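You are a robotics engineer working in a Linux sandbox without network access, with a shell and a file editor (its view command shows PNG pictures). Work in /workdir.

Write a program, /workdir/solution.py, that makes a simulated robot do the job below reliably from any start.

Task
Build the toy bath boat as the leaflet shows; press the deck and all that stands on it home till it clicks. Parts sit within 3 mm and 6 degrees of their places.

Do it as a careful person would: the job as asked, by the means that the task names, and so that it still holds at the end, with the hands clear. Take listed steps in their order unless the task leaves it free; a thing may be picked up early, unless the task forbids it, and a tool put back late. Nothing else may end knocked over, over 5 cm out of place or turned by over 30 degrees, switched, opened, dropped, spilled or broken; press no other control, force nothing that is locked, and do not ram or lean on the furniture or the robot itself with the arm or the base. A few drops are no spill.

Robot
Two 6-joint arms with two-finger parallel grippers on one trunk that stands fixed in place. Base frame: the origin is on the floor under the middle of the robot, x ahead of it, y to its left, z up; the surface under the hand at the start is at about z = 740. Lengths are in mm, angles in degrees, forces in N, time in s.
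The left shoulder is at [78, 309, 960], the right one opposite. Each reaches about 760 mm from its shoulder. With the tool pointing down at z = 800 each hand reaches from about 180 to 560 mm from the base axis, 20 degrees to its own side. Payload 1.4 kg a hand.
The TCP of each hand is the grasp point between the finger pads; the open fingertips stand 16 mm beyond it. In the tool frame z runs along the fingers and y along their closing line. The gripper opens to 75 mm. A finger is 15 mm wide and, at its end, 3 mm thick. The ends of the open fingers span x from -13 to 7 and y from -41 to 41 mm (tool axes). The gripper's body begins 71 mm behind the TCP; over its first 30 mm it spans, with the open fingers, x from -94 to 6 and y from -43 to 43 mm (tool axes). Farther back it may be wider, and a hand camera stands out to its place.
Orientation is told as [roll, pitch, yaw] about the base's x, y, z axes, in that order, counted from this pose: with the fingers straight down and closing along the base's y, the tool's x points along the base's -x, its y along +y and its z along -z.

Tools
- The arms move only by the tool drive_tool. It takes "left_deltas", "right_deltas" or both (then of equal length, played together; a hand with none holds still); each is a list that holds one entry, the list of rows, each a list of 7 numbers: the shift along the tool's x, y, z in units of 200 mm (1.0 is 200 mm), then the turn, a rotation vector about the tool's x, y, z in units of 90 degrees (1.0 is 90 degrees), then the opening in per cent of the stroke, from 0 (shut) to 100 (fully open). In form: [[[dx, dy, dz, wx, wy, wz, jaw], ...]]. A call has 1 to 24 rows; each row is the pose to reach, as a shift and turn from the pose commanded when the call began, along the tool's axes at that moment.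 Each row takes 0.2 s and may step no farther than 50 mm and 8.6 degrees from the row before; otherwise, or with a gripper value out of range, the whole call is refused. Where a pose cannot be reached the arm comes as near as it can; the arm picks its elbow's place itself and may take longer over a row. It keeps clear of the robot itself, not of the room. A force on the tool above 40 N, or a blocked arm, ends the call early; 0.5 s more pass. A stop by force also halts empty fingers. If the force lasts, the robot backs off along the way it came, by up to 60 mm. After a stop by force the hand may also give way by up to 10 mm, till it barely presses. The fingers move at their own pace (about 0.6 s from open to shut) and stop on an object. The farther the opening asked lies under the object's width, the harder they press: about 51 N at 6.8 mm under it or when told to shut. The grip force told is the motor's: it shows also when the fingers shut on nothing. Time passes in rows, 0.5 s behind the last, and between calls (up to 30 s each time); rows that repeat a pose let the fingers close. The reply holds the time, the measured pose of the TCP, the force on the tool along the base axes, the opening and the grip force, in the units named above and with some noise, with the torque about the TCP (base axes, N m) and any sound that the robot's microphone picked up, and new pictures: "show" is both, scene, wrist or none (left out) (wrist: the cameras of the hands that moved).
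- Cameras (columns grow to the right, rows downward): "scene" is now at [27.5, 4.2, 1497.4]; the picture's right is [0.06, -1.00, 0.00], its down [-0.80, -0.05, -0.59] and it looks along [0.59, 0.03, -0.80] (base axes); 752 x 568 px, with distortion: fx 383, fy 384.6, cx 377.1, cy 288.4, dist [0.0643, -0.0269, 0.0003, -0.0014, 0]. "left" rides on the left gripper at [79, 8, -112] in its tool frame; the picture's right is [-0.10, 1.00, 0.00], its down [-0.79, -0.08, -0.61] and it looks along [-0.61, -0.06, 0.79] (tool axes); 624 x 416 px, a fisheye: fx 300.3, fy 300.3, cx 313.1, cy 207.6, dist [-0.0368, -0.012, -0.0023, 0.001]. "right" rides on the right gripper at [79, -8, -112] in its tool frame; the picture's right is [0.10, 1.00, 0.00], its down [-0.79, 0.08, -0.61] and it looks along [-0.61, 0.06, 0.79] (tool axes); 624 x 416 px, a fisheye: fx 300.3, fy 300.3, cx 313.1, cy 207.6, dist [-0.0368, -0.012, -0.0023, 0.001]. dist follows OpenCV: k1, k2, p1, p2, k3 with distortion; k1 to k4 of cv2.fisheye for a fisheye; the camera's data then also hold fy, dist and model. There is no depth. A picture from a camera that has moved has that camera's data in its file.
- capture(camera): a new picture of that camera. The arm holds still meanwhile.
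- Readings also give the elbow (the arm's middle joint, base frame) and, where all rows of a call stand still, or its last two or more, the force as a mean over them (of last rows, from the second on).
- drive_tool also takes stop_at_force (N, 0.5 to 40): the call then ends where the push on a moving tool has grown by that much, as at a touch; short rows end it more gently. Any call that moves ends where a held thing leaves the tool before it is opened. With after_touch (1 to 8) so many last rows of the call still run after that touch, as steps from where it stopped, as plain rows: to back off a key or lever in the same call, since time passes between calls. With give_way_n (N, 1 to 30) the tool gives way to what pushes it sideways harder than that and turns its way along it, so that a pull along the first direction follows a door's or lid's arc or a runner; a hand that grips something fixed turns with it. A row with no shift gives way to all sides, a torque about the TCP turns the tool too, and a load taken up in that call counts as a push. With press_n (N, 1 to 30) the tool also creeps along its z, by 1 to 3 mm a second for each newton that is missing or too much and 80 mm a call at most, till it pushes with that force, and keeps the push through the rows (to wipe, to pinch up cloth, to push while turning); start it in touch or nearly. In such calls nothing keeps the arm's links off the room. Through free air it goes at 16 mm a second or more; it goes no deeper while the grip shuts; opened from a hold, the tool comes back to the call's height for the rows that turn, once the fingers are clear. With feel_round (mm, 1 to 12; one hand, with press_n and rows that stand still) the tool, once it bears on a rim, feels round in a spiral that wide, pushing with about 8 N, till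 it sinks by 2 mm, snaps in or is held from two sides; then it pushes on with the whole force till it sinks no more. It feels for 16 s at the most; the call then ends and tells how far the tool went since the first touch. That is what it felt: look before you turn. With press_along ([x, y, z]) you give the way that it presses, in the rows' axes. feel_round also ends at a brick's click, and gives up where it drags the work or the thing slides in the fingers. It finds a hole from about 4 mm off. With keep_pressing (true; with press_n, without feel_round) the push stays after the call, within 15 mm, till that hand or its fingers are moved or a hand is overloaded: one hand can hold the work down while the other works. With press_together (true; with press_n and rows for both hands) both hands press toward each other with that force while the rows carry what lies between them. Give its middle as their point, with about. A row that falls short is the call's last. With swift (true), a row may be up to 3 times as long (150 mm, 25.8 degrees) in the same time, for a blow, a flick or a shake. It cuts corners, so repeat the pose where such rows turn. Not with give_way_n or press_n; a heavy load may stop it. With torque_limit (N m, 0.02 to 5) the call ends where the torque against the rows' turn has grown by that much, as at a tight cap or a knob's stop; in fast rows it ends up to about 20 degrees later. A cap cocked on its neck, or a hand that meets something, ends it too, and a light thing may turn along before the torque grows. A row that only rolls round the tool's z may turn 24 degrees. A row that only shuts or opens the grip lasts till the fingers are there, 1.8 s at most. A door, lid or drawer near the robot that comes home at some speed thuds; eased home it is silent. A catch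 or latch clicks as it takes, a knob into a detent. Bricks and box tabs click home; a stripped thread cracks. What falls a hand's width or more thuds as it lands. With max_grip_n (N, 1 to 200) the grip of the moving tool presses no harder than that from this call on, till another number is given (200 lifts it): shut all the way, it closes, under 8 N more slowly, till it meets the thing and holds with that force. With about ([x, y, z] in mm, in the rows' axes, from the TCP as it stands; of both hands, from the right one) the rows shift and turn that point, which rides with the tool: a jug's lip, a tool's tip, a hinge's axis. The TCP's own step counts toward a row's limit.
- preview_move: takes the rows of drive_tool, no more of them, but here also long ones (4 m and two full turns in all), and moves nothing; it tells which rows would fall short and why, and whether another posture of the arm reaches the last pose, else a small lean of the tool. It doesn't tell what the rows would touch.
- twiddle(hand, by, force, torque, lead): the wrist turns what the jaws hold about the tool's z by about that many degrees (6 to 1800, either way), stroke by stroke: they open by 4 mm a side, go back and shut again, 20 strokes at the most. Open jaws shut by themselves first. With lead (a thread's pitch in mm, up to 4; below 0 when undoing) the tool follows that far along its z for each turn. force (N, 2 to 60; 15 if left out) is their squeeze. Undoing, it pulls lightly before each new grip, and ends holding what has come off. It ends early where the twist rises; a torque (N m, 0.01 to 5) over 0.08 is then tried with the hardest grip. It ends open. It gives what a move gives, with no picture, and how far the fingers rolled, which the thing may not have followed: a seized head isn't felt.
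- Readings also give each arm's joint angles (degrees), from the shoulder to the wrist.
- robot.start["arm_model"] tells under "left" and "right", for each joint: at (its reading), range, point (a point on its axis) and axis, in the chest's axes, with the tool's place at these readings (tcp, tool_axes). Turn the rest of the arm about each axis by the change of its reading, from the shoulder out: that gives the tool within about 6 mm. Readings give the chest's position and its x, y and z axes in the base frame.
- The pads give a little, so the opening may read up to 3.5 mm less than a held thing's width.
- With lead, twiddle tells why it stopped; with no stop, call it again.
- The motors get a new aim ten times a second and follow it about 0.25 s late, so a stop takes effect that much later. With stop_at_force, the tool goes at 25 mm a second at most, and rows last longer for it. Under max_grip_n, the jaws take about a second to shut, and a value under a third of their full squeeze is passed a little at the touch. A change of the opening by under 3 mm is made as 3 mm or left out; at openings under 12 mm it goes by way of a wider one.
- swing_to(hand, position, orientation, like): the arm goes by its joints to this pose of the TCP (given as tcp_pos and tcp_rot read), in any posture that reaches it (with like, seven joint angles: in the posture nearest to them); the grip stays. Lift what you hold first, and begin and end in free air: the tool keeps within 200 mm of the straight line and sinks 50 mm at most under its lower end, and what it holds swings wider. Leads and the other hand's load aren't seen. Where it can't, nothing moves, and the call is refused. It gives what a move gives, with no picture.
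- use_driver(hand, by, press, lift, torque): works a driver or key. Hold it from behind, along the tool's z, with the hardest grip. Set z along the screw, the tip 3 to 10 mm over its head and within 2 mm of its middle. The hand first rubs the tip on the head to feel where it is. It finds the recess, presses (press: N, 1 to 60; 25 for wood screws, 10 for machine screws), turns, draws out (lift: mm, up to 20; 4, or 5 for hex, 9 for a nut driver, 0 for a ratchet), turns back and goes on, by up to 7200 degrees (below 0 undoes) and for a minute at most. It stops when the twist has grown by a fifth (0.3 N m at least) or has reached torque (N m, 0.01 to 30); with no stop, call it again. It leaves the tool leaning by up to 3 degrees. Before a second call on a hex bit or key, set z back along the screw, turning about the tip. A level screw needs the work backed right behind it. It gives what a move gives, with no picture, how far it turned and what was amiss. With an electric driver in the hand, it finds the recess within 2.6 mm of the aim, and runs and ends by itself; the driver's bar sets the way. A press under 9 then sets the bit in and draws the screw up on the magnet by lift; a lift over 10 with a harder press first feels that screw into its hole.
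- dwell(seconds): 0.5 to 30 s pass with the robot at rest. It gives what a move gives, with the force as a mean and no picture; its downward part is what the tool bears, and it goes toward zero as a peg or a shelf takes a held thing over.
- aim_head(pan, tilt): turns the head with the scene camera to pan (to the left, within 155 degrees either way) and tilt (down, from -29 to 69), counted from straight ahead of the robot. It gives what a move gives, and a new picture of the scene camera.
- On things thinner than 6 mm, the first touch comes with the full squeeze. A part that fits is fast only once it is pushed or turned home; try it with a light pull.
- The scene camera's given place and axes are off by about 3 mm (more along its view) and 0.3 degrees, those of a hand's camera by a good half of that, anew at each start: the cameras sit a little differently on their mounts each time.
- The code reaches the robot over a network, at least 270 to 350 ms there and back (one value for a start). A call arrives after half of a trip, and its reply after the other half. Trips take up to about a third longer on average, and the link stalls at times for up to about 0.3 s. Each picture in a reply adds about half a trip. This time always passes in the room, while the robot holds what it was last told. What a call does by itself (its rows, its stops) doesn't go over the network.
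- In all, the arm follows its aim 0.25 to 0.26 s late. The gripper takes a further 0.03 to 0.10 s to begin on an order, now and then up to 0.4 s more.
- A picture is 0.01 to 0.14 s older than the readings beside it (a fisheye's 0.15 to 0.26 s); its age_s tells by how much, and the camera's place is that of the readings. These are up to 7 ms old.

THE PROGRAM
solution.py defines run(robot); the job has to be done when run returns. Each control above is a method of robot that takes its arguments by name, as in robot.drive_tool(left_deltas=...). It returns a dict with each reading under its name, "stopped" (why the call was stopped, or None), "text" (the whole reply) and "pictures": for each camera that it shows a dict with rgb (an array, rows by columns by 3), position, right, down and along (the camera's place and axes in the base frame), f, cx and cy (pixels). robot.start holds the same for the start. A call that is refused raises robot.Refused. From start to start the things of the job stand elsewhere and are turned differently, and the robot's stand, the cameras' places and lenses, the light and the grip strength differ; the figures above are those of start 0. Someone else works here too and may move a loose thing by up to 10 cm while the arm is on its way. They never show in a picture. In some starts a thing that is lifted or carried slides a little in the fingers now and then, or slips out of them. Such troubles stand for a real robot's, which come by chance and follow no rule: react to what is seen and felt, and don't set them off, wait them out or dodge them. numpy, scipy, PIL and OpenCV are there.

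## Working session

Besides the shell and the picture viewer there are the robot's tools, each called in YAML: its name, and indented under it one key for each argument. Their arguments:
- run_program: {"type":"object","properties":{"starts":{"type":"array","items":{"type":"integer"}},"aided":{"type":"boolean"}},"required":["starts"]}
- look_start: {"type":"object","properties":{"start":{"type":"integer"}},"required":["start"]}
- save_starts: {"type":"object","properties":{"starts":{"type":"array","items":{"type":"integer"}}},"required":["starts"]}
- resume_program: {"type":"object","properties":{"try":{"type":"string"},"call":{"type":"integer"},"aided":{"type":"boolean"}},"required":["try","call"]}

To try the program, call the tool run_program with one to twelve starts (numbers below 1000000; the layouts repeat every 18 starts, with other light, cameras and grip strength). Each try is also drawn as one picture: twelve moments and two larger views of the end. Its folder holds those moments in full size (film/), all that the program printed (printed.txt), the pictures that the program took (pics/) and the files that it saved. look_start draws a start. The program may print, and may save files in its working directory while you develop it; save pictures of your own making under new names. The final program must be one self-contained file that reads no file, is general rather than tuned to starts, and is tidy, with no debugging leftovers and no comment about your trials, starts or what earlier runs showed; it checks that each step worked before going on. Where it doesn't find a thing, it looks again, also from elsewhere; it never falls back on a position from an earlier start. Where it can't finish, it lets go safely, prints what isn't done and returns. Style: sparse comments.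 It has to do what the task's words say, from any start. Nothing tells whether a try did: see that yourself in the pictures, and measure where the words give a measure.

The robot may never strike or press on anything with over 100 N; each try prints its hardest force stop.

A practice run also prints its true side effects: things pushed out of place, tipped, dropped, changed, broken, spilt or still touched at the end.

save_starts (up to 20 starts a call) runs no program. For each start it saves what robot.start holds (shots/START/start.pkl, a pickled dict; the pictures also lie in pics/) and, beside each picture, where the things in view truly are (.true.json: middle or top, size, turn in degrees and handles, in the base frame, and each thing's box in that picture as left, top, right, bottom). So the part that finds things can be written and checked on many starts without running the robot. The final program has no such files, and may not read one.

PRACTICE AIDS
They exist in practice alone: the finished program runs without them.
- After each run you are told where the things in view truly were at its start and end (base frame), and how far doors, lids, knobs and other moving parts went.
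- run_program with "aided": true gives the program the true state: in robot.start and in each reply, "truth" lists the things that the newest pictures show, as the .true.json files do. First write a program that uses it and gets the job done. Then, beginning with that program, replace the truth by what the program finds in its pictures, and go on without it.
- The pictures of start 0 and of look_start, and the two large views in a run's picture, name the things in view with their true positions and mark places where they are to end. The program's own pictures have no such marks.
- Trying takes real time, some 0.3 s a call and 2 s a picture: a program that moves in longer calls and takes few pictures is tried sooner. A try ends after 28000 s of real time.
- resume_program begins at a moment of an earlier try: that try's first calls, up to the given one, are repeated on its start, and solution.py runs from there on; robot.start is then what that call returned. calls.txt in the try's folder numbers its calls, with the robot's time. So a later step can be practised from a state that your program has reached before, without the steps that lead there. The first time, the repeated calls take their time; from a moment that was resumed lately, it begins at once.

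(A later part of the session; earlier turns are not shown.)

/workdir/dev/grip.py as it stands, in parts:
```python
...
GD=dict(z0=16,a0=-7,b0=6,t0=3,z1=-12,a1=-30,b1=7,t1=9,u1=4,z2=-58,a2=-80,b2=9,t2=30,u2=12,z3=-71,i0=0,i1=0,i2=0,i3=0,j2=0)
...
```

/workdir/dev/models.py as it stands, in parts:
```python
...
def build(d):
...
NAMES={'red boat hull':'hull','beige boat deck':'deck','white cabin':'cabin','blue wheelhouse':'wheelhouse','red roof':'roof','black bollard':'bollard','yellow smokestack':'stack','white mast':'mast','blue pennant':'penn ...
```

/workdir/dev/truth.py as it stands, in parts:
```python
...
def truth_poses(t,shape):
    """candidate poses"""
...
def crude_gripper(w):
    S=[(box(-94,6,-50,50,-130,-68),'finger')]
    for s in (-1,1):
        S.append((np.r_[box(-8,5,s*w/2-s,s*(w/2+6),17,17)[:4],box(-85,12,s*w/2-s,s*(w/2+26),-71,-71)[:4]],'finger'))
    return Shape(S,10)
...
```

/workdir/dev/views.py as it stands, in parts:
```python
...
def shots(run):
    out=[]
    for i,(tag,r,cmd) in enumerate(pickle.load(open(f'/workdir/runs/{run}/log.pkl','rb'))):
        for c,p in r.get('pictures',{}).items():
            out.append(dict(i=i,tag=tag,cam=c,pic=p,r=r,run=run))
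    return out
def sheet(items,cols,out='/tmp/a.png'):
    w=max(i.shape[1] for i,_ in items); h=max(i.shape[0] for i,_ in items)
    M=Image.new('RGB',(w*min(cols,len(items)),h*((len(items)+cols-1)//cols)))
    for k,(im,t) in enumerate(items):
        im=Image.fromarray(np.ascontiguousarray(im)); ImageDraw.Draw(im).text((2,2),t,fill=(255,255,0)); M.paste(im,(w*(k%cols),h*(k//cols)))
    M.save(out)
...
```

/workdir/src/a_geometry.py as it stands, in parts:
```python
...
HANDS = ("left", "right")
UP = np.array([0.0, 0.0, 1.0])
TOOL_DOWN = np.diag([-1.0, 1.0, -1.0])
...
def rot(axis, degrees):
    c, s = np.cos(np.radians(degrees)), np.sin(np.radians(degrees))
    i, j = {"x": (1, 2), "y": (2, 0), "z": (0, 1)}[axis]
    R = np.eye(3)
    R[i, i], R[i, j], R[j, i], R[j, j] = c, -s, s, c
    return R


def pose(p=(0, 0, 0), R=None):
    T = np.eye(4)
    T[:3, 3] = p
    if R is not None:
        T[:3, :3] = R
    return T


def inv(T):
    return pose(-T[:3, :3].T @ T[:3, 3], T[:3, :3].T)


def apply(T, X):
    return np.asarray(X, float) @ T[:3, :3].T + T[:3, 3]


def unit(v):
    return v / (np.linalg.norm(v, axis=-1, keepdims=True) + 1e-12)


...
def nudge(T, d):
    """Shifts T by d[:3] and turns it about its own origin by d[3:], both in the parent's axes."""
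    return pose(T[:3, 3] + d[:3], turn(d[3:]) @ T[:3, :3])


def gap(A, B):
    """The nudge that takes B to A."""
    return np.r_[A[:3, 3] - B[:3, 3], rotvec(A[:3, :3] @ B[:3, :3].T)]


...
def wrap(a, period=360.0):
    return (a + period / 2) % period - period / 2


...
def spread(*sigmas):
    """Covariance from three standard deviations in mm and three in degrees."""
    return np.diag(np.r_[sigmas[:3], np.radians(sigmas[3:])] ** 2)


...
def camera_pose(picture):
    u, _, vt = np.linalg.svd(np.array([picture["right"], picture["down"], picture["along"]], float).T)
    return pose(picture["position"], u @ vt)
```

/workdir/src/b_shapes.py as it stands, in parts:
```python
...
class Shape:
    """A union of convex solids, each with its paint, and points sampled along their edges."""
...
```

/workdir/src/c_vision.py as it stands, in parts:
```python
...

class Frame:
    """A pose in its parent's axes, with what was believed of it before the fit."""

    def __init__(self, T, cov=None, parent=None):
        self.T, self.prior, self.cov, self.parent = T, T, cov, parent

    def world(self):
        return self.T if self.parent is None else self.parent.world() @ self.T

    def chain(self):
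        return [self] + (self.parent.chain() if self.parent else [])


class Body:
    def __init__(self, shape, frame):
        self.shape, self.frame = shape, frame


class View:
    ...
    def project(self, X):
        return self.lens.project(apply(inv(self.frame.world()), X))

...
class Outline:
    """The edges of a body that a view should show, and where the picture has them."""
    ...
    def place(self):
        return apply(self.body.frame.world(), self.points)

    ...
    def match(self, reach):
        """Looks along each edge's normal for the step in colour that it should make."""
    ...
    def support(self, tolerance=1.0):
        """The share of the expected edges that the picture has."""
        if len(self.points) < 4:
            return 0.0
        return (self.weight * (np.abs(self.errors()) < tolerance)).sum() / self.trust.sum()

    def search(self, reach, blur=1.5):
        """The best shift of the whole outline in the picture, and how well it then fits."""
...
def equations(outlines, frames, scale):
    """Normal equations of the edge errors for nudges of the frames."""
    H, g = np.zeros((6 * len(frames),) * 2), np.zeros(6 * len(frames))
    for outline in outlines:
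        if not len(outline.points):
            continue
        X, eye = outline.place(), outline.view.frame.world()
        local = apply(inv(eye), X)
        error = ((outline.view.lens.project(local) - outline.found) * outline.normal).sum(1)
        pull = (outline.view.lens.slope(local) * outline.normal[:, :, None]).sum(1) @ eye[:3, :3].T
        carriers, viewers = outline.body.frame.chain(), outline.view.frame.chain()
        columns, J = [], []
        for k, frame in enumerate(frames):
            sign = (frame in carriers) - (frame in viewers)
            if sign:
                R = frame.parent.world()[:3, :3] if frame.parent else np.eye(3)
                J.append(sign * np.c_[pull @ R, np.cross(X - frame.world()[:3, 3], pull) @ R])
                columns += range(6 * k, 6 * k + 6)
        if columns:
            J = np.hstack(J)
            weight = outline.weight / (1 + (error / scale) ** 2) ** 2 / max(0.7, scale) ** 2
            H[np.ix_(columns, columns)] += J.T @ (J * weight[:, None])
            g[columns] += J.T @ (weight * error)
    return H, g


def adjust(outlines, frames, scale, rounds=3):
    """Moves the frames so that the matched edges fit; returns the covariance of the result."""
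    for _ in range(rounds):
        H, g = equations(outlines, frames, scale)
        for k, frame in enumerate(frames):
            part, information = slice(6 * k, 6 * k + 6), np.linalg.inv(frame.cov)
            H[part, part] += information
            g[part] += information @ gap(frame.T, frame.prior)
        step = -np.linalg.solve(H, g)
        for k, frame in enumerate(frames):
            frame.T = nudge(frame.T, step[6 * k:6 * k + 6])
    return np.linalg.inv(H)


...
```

View /tmp/a.png

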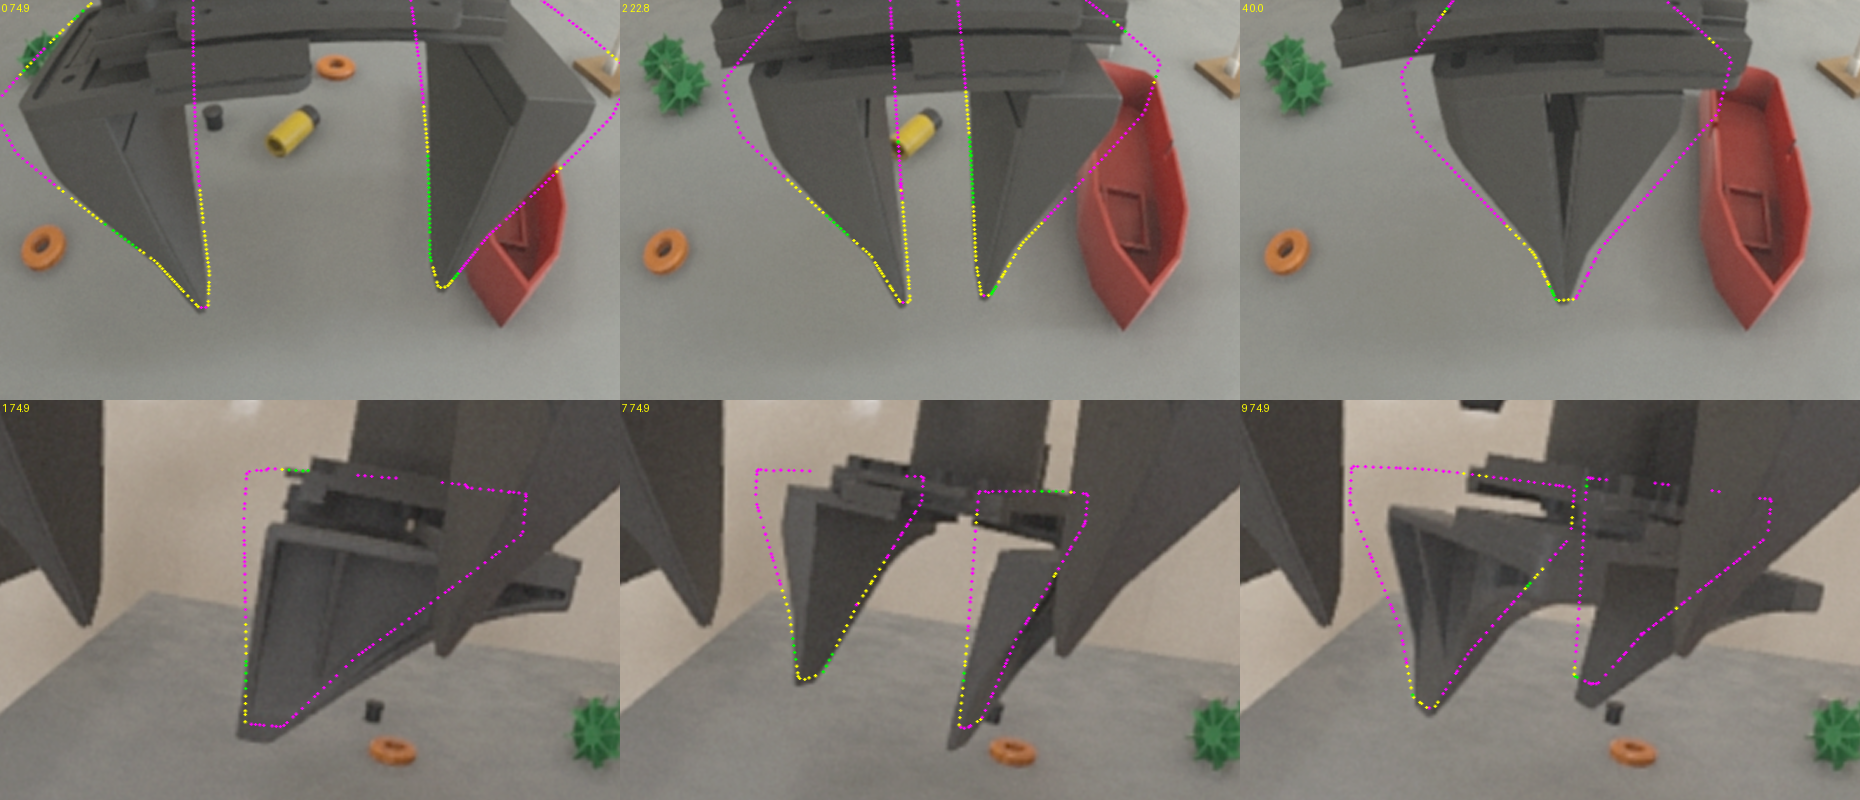

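```bash
cd /workdir
python3 - <<'EOF'
s=open('src/c_vision.py').read()
a=s.index("class Frame:"); z=s.index("class Body:")
s=s[:a]+'''class Belief:
    """One Gaussian over all that is uncertain: the errors of arms and cameras and the poses of the parts."""

    def __init__(self):
        self.x, self.P = np.zeros(0), np.zeros((0, 0))

    def grow(self, cov):
        n, k = len(self.x), len(cov)
        self.x, self.P = np.pad(self.x, (0, k)), np.pad(self.P, (0, k))
        self.P[n:, n:] = cov
        return slice(n, n + k)

    def fade(self, slots, keep, cov):
        self.x[slots] *= keep
        self.P[slots] *= keep
        self.P[:, slots] *= keep
        self.P[slots, slots] += cov

    def links(self, frames):
        G = np.zeros((6 * len(frames), len(self.x)))
        for k, frame in enumerate(frames):
            G[6 * k:6 * k + 6, frame.slots] = frame.gain
        return G

    def adjust(self, outlines, scale, prior, rounds=2):
        """Moves the mean from the prior one so that the matched edges fit; returns the covariance that goes with it."""
        frames = list({id(f): f for o in outlines for f in o.body.frame.chain() + o.view.frame.chain() if f.belief}.values())
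        if not frames:
            return self.P
        G = self.links(frames)
        PG = self.P @ G.T
        for _ in range(rounds):
            H, g = equations(outlines, frames, scale)
            gain = PG @ np.linalg.inv(np.eye(len(g)) + H @ G @ PG)
            self.x = prior + gain @ (H @ G @ (self.x - prior) - g)
        P = self.P - gain @ H @ PG.T
        return (P + P.T) / 2

    def fit(self, pairs, others=(), reaches=(6, 3, 2), prior=None):
        """Fits the edges of (view, body) pairs from coarse to fine."""
        prior = self.x.copy() if prior is None else prior
        bodies = list({id(b): b for b in [body for _, body in pairs] + list(others)}.values())
        for reach in reaches:
            outlines = [Outline(view, body, bodies) for view, body in pairs]
            for scale in (0.7, 0.4):
                P = self.adjust([outline.match(reach) for outline in outlines], scale * reach, prior)
        return outlines, P

    def slide(self, shifts, prior):
        """Moves the mean so that each (outline, shift) shifts that far in its picture."""
        for outline, shift in shifts:
            outline.found = outline.view.project(outline.place()) + shift
            outline.weight = np.full(len(outline.points), min(3.0, 60.0 / len(outline.points)))
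        widest = max(np.linalg.norm(shift) for _, shift in shifts)
        for scale in (2 + widest, 2 + widest / 3, 3):
            self.adjust([outline for outline, _ in shifts], scale, prior)


class Frame:
    """A pose in its parent's axes: a base pose, nudged by its share of the belief."""

    def __init__(self, base, parent=None, belief=None, slots=None):
        self.base, self.parent, self.belief, self.slots, self.gain = base, parent, belief, slots, np.eye(6)
        self._known = None

    @property
    def T(self):
        if not self.belief:
            return self.base
        d = self.gain @ self.belief.x[self.slots]
        key = d.tobytes() + self.base.tobytes()
        if not self._known or self._known[0] != key:
            self._known = key, nudge(self.base, d)
        return self._known[1]

    def world(self):
        return self.T if self.parent is None else self.parent.world() @ self.T

    def chain(self):
        return [self] + (self.parent.chain() if self.parent else [])

    def reset(self, T, cov, parent=None):
        self.base, self.parent = T, parent
        self.belief.fade(self.slots, 0.0, cov)

    def loosen(self, cov):
        self.belief.fade(self.slots, 1.0, cov)

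    def cov(self):
        return self.gain @ self.belief.P[self.slots, self.slots] @ self.gain.T


'''+s[z:]
s=s[:s.index("def adjust(outlines, frames, scale, rounds=3)")].rstrip()+"\n\n"
s=s.replace("            weight = outline.weight / (1 + (error / scale) ** 2) ** 2 / max(0.7, scale) ** 2\n","            weight = outline.weight / (1 + (error / scale) ** 2) ** 2 / (max(0.7, scale) ** 2 + len(X) / 300)\n")
import shutil; shutil.copy('src/c_vision.py','dev/old_vision.py')
open('src/c_vision.py','w').write(s)
EOF
cat > dev/oldlib.py <<'EOF'
for _f in ['/workdir/src/a_geometry.py','/workdir/src/b_shapes.py','/workdir/dev/old_vision.py']:
    exec(compile(open(_f).read(),_f,'exec'))
EOF
cat > src/d_arm.py <<'EOF'

# ---------------------------------------------------------------- the arms

JOINT_LOW = np.array([-148.0, -88, 24, -88, 2, -118])
JOINT_HIGH = np.array([173.0, 118, 175, 88, 178, 118])
JOINT_ZERO = np.array([0.0, 0, 90, 0, 90, 0])
LINKS = np.array([[20, 0, 0], [0, 0, 264], [245, 0, 60], [74, 0, 0], [35, 0, 0], [131.3, 0, -44]])
FLANGE = np.array([[0.0, 0, 1], [0, 1, 0], [-1, 0, 0]])
LINK_KG = np.array([1.5, 1.0, 0.4, 0.4, 0.7])
ERROR_SIGMAS = np.r_[[1.5] * 5, 2.5, 0.01, 0.08, 0.1, 0.35, 0.35, 0.2, [0.2] * 6, [6.0] * 3, [0.4] * 2, [0.7] * 2]
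ERROR_REST = spread(0.4, 0.4, 0.4, 0.1, 0.1, 0.12)


class Arm:
    """Kinematics of one arm, and a linear model of how its true pose differs from the one it reads."""

    def __init__(self, name, belief):
        self.name, self.side, self.belief = name, 1 if name == "left" else -1, belief
        self.foot = np.array([60.0, 300.0 * self.side, 960.0])
        self.signs = np.array([-self.side, 1, 1, 1, self.side, -self.side])
        self.rest = belief.grow(ERROR_REST)
        slots = slice(self.rest.start, belief.grow(np.diag(ERROR_SIGMAS ** 2)).stop)
        self.hand = Frame(np.eye(4), None, belief, slots)
        self.mount = Frame(np.eye(4), self.hand, belief, belief.grow(spread(1.3, 1.3, 1.6, 0.2, 0.2, 0.2)))
        self.q = None

    def skeleton(self, q):
        """Axes and places of the joints, and the tool's pose."""
        R, p, axes, places = np.eye(3), self.foot, [], []
        for axis, sign, degrees, link in zip("zyyyzx", self.signs, q - JOINT_ZERO, LINKS):
            axes.append(sign * R[:, "xyz".index(axis)])
            places.append(p)
            R = R @ rot(axis, sign * degrees)
            p = p + R @ link
        return np.array(axes), np.array(places), pose(p, R @ FLANGE)

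    def forward(self, q):
        return self.skeleton(q)[2]

    def joints(self, T):
        """Joint angles for one or many tool poses; the elbow comes out straight where the pose is too far."""
        R = T[..., :3, :3]
        wrist = T[..., :3, 3] - 44 * R[..., 0] - 166.3 * R[..., 2] - self.foot
        pan = np.arctan2(wrist[..., 1], wrist[..., 0])
        c, s = np.cos(pan)[..., None], np.sin(pan)[..., None]
        out, side = c * R[..., 0, :] + s * R[..., 1, :], c * R[..., 1, :] - s * R[..., 0, :]
        pitch = np.arctan2(-R[..., 2, 2], out[..., 2])
        r = np.hypot(wrist[..., 0], wrist[..., 1]) - 20 - 74 * np.cos(pitch)
        z = wrist[..., 2] + 74 * np.sin(pitch)
        upper, lower = 264.0, np.hypot(245, 60)
        bend = np.arccos(np.clip((r * r + z * z - upper ** 2 - lower ** 2) / (2 * upper * lower), -1, 1))
        shoulder = np.arctan2(r, z) - np.arctan2(lower * np.sin(bend), upper + lower * np.cos(bend))
        elbow = bend + np.arctan2(60, 245) - np.pi / 2
        q = np.stack([pan, shoulder, elbow, pitch - shoulder - elbow, np.arcsin(np.clip(side[..., 2], -1, 1)),
                      np.arctan2(side[..., 0], side[..., 1])], -1)
        return wrap(np.degrees(q)) * self.signs + JOINT_ZERO

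    def jacobian(self, q):
        axes, places, T = self.skeleton(q)
        return np.radians(np.r_[np.cross(axes, T[:3, 3] - places).T, axes.T])

    def error_terms(self, q):
        axes, places, T = self.skeleton(q)
        J = self.jacobian(q)
        centres = np.array([places[1:3].mean(0), places[2:4].mean(0), places[4], places[5], apply(T, [-34, 0, -80])])
        sag = np.array([axes[j] @ np.cross(LINK_KG[max(j - 1, 0):] @ (centres[max(j - 1, 0):] - places[j]), -UP) for j in range(6)]) / 102
        lean = np.radians(np.r_[np.cross(np.eye(3), T[:3, 3] - self.foot).T, np.eye(3)])[:, :2]
        lengths = np.r_[unit(np.diff(places[1:4], axis=0)).T, np.zeros((3, 2))]
        return np.c_[np.eye(6), J, J * sag, J * np.radians(q - [0, 30, 100, 40, 90, 0]), np.eye(6)[:, :3], lean, lengths]

    def read(self, T):
        q = self.joints(T)
        if self.q is not None:
            keep = np.exp(-np.abs(q - self.q).max() / 60 - 0.002)
            self.belief.fade(self.rest, keep, (1 - keep ** 2) * ERROR_REST)
        self.q, self.hand.base, self.hand.gain = q, T, self.error_terms(q)

    def as_read(self, T):
        """What the readings show when the tool truly is at T."""
        reading = T
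        for _ in range(2):
            reading = nudge(T, -self.error_terms(self.joints(reading)) @ self.belief.x[self.hand.slots])
        return reading


def reading_pose(reply, hand):
    R = Rotation.from_euler("xyz", reply[hand + "_tcp_rot"], degrees=True).as_matrix()
    return pose(reply[hand + "_tcp_pos"], R @ TOOL_DOWN)

EOF
cd dev; cat > t3.py <<'EOF'
from truth import *; from draw import *
import json,kin
from grip import gbuild,GD
d=json.load(open('dims.json')); SH={k:Shape(v) for k,v in build(d).items()}
ms=[]
for s in range(18):
    st=pickle.load(open(f'../shots/{s}/start.pkl','rb'))
    ms.append([gap(inv(reading_pose(st,h))@camera_pose(st['pictures'][h]),np.eye(4)) for h in HANDS])
print(np.mean(ms,0).round(4).tolist(),np.std(ms,0).round(4).tolist())
B=Belief(); A={h:Arm(h,B) for h in HANDS}
q=np.array([10,30,100,40,70,50.]); print([np.abs(A[h].joints(A[h].forward(q))-q).max() for h in HANDS],A['left'].forward(q)[:3,3],kin.fk('left',q)[0])
bodies=None; it=[]
for s in shots('005_start1'):
    if s['cam']=='scene': continue
    r=s['r']; 
    if bodies is None: bodies=[Body(SH[NAMES[t['name']]],Frame(truth_poses(t,SH[NAMES[t['name']]])[0])) for t in r['truth']]
    for h in HANDS: A[h].read(reading_pose(r,h))
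    a=A[s['cam']]; a.mount.base=inv(a.hand.base)@camera_pose(s['pic'])
    v=View(s['pic'],a.mount,[Body(crude_gripper(r[h+'_grip_width']),A[h].hand) for h in HANDS])
    x0=B.x.copy()
    ol=[o for o in (Outline(v,b,bodies) for b in bodies) if len(o.points)>=8]
    sh=[(o,*o.search(24,2.0)) for o in ol]
    B.slide([(o,x) for o,x,sc in sh if sc>.45],x0)
    ol,B.P=B.fit([(v,o.body) for o in ol],bodies,prior=x0)
    print(s['tag'],s['cam'],np.array([o.support() for o in ol]),np.sqrt(np.diag(a.hand.cov()))[:3])
    if s['tag']=='other':
        T=A['left'].hand.T; w=r['left_grip_width']; e=apply(inv(T),v.frame.world()[:3,3])
        if abs(e[1])>abs(e[0]):
            xx,zz=np.meshgrid(np.arange(110,-110,-1/4),np.arange(-150,25,1/4))
            uv=v.project(apply(T,np.stack([xx,np.full_like(xx,np.sign(e[1])*(w/2+3)),zz],-1))).astype(np.float32)
            im=cv2.remap((255*(s['pic']['rgb']/255)**.6).astype(np.uint8),uv,None,cv2.INTER_CUBIC)
            im[::40,::4]=(255,0,0); im[::4,::40]=(255,0,0); im[600,:]=(0,255,0); im[:,440]=(0,255,0); it.append((im,str(w)))
sheet([it[0],it[2]],2)
EOF
python3 t3.py
```

```text
[[79.0673, 7.7424, -112.0575, -0.4969, -0.547, 1.6013], [79.0114, -7.7083, -112.8219, -0.5341, -0.4836, 1.4152]] [[0.4151, 0.5495, 0.1845, 0.0013, 0.0008, 0.0012], [0.3385, 0.3411, 0.1795, 0.0014, 0.001, 0.0011]]
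[np.float64(0.0), np.float64(0.0)] [427.1  145.35 856.78] [427.1  145.35 856.78]
start right [0.67 0.77 0.74 0.8  1.   1.   0.84 0.78 0.78 1.   0.52 0.97 0.82 0.96] [1.38 1.41 1.65]
start left [0.85 0.72 0.61 0.63 0.99 0.83 0.47 0.99 1.   0.07 0.85 0.8 ] [1.92 1.56 2.1 ]
go left [0.49 0.58 1.   0.02 0.77 0.81 0.86 0.25 0.96 0.58 0.87] [1.36 1.41 1.65]
own left [0.52 0.69 0.78 0.84 0.82 1.   1.   0.74 0.72 0.68 0.35 0.7  0.87] [1.33 1.35 1.6 ]
other right [0.93 0.56 0.74 0.9  0.99 0.97 1.   1.   0.68] [1.04 1.14 1.45]
own left [0.51 0.58 0.58 0.89 0.   1.   0.69 0.7  0.24 0.85 0.88] [1.33 1.34 1.59]
other right [0.93 0.32 0.72 0.96 0.99 0.97 1.   1.   0.68] [1.03 1.12 1.43]
own left [0.5  0.51 0.54 0.87 0.96 0.46 0.65 1.   0.08 0.65] [1.32 1.34 1.59]
other right [0.95 0.39 0.72 0.98 0.99 0.96 1.   1.   0.67] [1.03 1.11 1.43]
own left [0.58 0.97 1.   0.94 0.21 0.54 0.85] [0.57 0.54 1.59]
other right [0.93 0.41 0.74 0.96 0.99 0.97 1.   0.67] [1.03 1.11 1.42]
own left [0.49 0.85 0.92 1.   0.51] [0.46 0.45 1.58]
other right [0.93 0.38 0.71 0.97 0.98 0.96 1.   1.   0.69] [1.03 1.11 1.42]
own left [0.69 0.84 0.95 1.   0.59 0.76] [0.53 0.43 1.59]
other right [0.95 0.42 0.7  0.97 1.   0.97 1.   1.   0.78] [1.03 1.11 1.42]
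```

View /tmp/a.png

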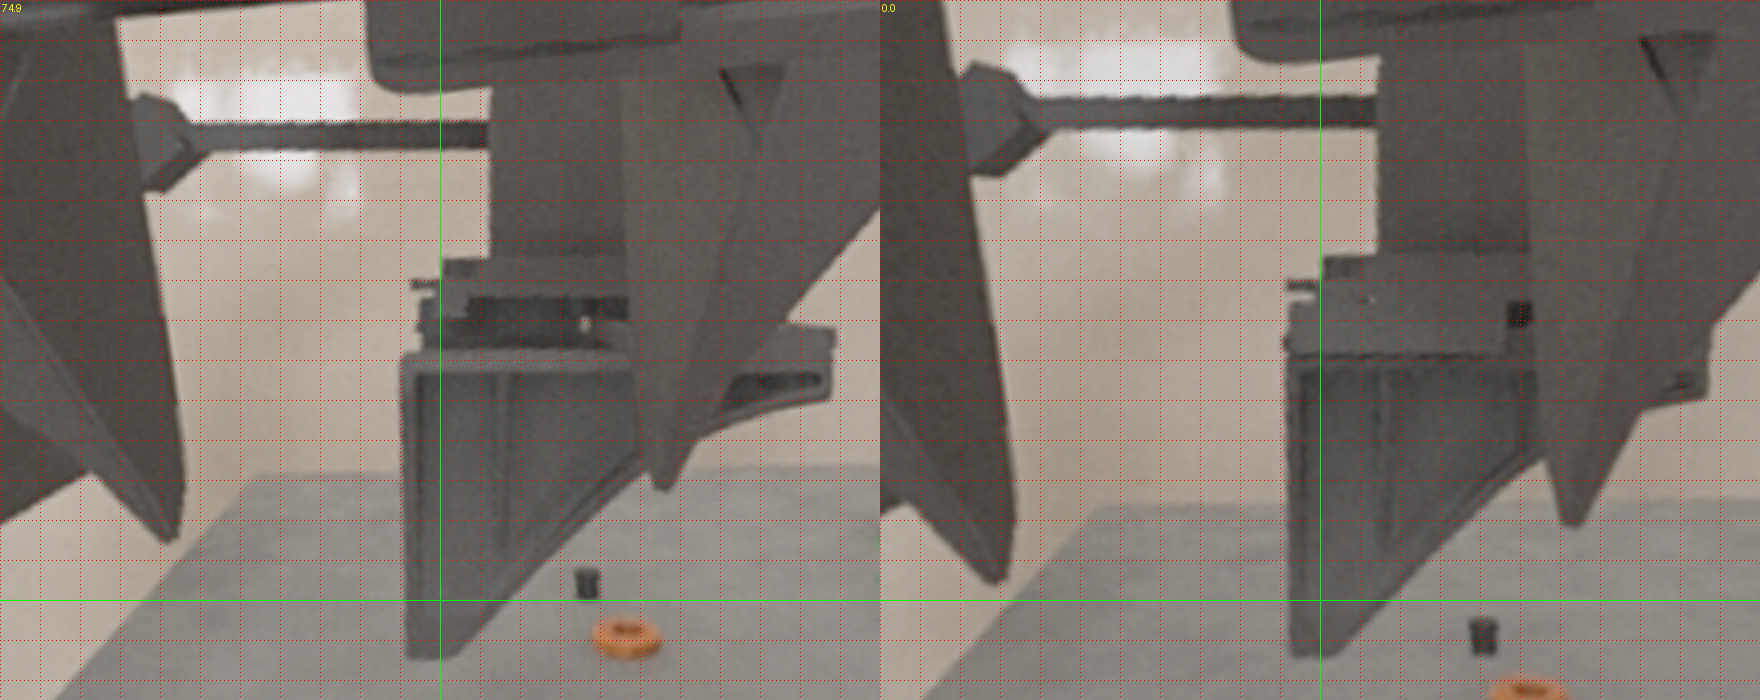

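```bash
cd /workdir && ls -la . src dev runs shots | head -120
```

```text
.:
total 40
drwxr-xr-x  8 agent agent 4096 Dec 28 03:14 .
drwxr-xr-x 22 root  root  4096 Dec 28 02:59 ..
drwxr-xr-x  3 agent agent 4096 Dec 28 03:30 dev
drwxr-xr-x  2 agent agent 4096 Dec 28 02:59 pics
drwxr-xr-x  9 agent agent 4096 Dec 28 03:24 runs
drwxr-xr-x 20 agent agent 4096 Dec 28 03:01 shots
-rw-r--r--  1 agent agent 1761 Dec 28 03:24 solution.py
drwxr-xr-x  2 agent agent 4096 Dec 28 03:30 src
drwxr-xr-x  3 agent agent 4096 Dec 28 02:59 start0

dev:
total 100
drwxr-xr-x 3 agent agent  4096 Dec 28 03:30 .
drwxr-xr-x 8 agent agent  4096 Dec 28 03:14 ..
drwxr-xr-x 2 agent agent  4096 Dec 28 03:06 __pycache__
-rw-r--r-- 1 agent agent  4224 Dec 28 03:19 ba.py
-rw-r--r-- 1 agent agent  2130 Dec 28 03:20 dims.json
-rw-r--r-- 1 agent agent  1246 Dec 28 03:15 draw.py
-rw-r--r-- 1 agent agent  2392 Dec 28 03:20 errfit.py
-rw-r--r-- 1 agent agent  1839 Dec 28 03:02 geo.py
-rw-r--r-- 1 agent agent  1344 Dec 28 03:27 grip.py
-rw-r--r-- 1 agent agent  1890 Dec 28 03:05 kin.py
-rw-r--r-- 1 agent agent  1034 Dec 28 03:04 kin0.py
-rw-r--r-- 1 agent agent   184 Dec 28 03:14 lib.py
-rw-r--r-- 1 agent agent  4018 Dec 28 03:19 models.py
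-rw-r--r-- 1 agent agent   755 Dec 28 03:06 mont.py
-rw-r--r-- 1 agent agent  1687 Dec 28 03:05 mv.py
-rw-r--r-- 1 agent agent 11989 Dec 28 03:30 old_vision.py
-rw-r--r-- 1 agent agent   143 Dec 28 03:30 oldlib.py
-rw-r--r-- 1 agent agent   748 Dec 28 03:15 t1.py
-rw-r--r-- 1 agent agent  1027 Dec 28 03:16 t2.py
-rw-r--r-- 1 agent agent  1984 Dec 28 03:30 t3.py
-rw-r--r-- 1 agent agent  1313 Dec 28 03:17 truth.py
-rw-r--r-- 1 agent agent  1190 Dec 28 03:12 views.py

runs:
total 36
drwxr-xr-x 9 agent agent 4096 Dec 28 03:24 .
drwxr-xr-x 8 agent agent 4096 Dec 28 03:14 ..
drwxr-xr-x 4 agent agent 4096 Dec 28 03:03 002_start3
drwxr-xr-x 4 agent agent 4096 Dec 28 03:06 003_start6
drwxr-xr-x 4 agent agent 4096 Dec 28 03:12 004_start10
drwxr-xr-x 4 agent agent 4096 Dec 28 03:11 004_start16
drwxr-xr-x 4 agent agent 4096 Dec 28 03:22 005_start1
drwxr-xr-x 4 agent agent 4096 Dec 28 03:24 006_start1
drwxr-xr-x 4 agent agent 4096 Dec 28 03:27 007_start1

shots:
total 80
drwxr-xr-x 20 agent agent 4096 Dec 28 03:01 .
drwxr-xr-x  8 agent agent 4096 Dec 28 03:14 ..
drwxr-xr-x  3 agent agent 4096 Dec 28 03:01 0
drwxr-xr-x  3 agent agent 4096 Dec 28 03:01 1
drwxr-xr-x  3 agent agent 4096 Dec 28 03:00 10
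drwxr-xr-x  3 agent agent 4096 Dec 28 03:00 11
drwxr-xr-x  3 agent agent 4096 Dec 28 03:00 12
drwxr-xr-x  3 agent agent 4096 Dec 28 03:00 13
drwxr-xr-x  3 agent agent 4096 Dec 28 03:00 14
drwxr-xr-x  3 agent agent 4096 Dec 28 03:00 15
drwxr-xr-x  3 agent agent 4096 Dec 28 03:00 16
drwxr-xr-x  3 agent agent 4096 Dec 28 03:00 17
drwxr-xr-x  3 agent agent 4096 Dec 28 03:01 2
drwxr-xr-x  3 agent agent 4096 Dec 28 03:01 3
drwxr-xr-x  3 agent agent 4096 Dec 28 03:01 4
drwxr-xr-x  3 agent agent 4096 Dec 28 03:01 5
drwxr-xr-x  3 agent agent 4096 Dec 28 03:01 6
drwxr-xr-x  3 agent agent 4096 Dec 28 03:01 7
drwxr-xr-x  3 agent agent 4096 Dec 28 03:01 8
drwxr-xr-x  3 agent agent 4096 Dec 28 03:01 9

src:
total 44
drwxr-xr-x 2 agent agent  4096 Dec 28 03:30 .
drwxr-xr-x 8 agent agent  4096 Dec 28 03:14 ..
-rw-r--r-- 1 agent agent  3966 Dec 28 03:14 a_geometry.py
-rw-r--r-- 1 agent agent  5060 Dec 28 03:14 b_shapes.py
-rw-r--r-- 1 agent agent 13725 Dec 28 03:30 c_vision.py
-rw-r--r-- 1 agent agent  4565 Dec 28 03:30 d_arm.py
```

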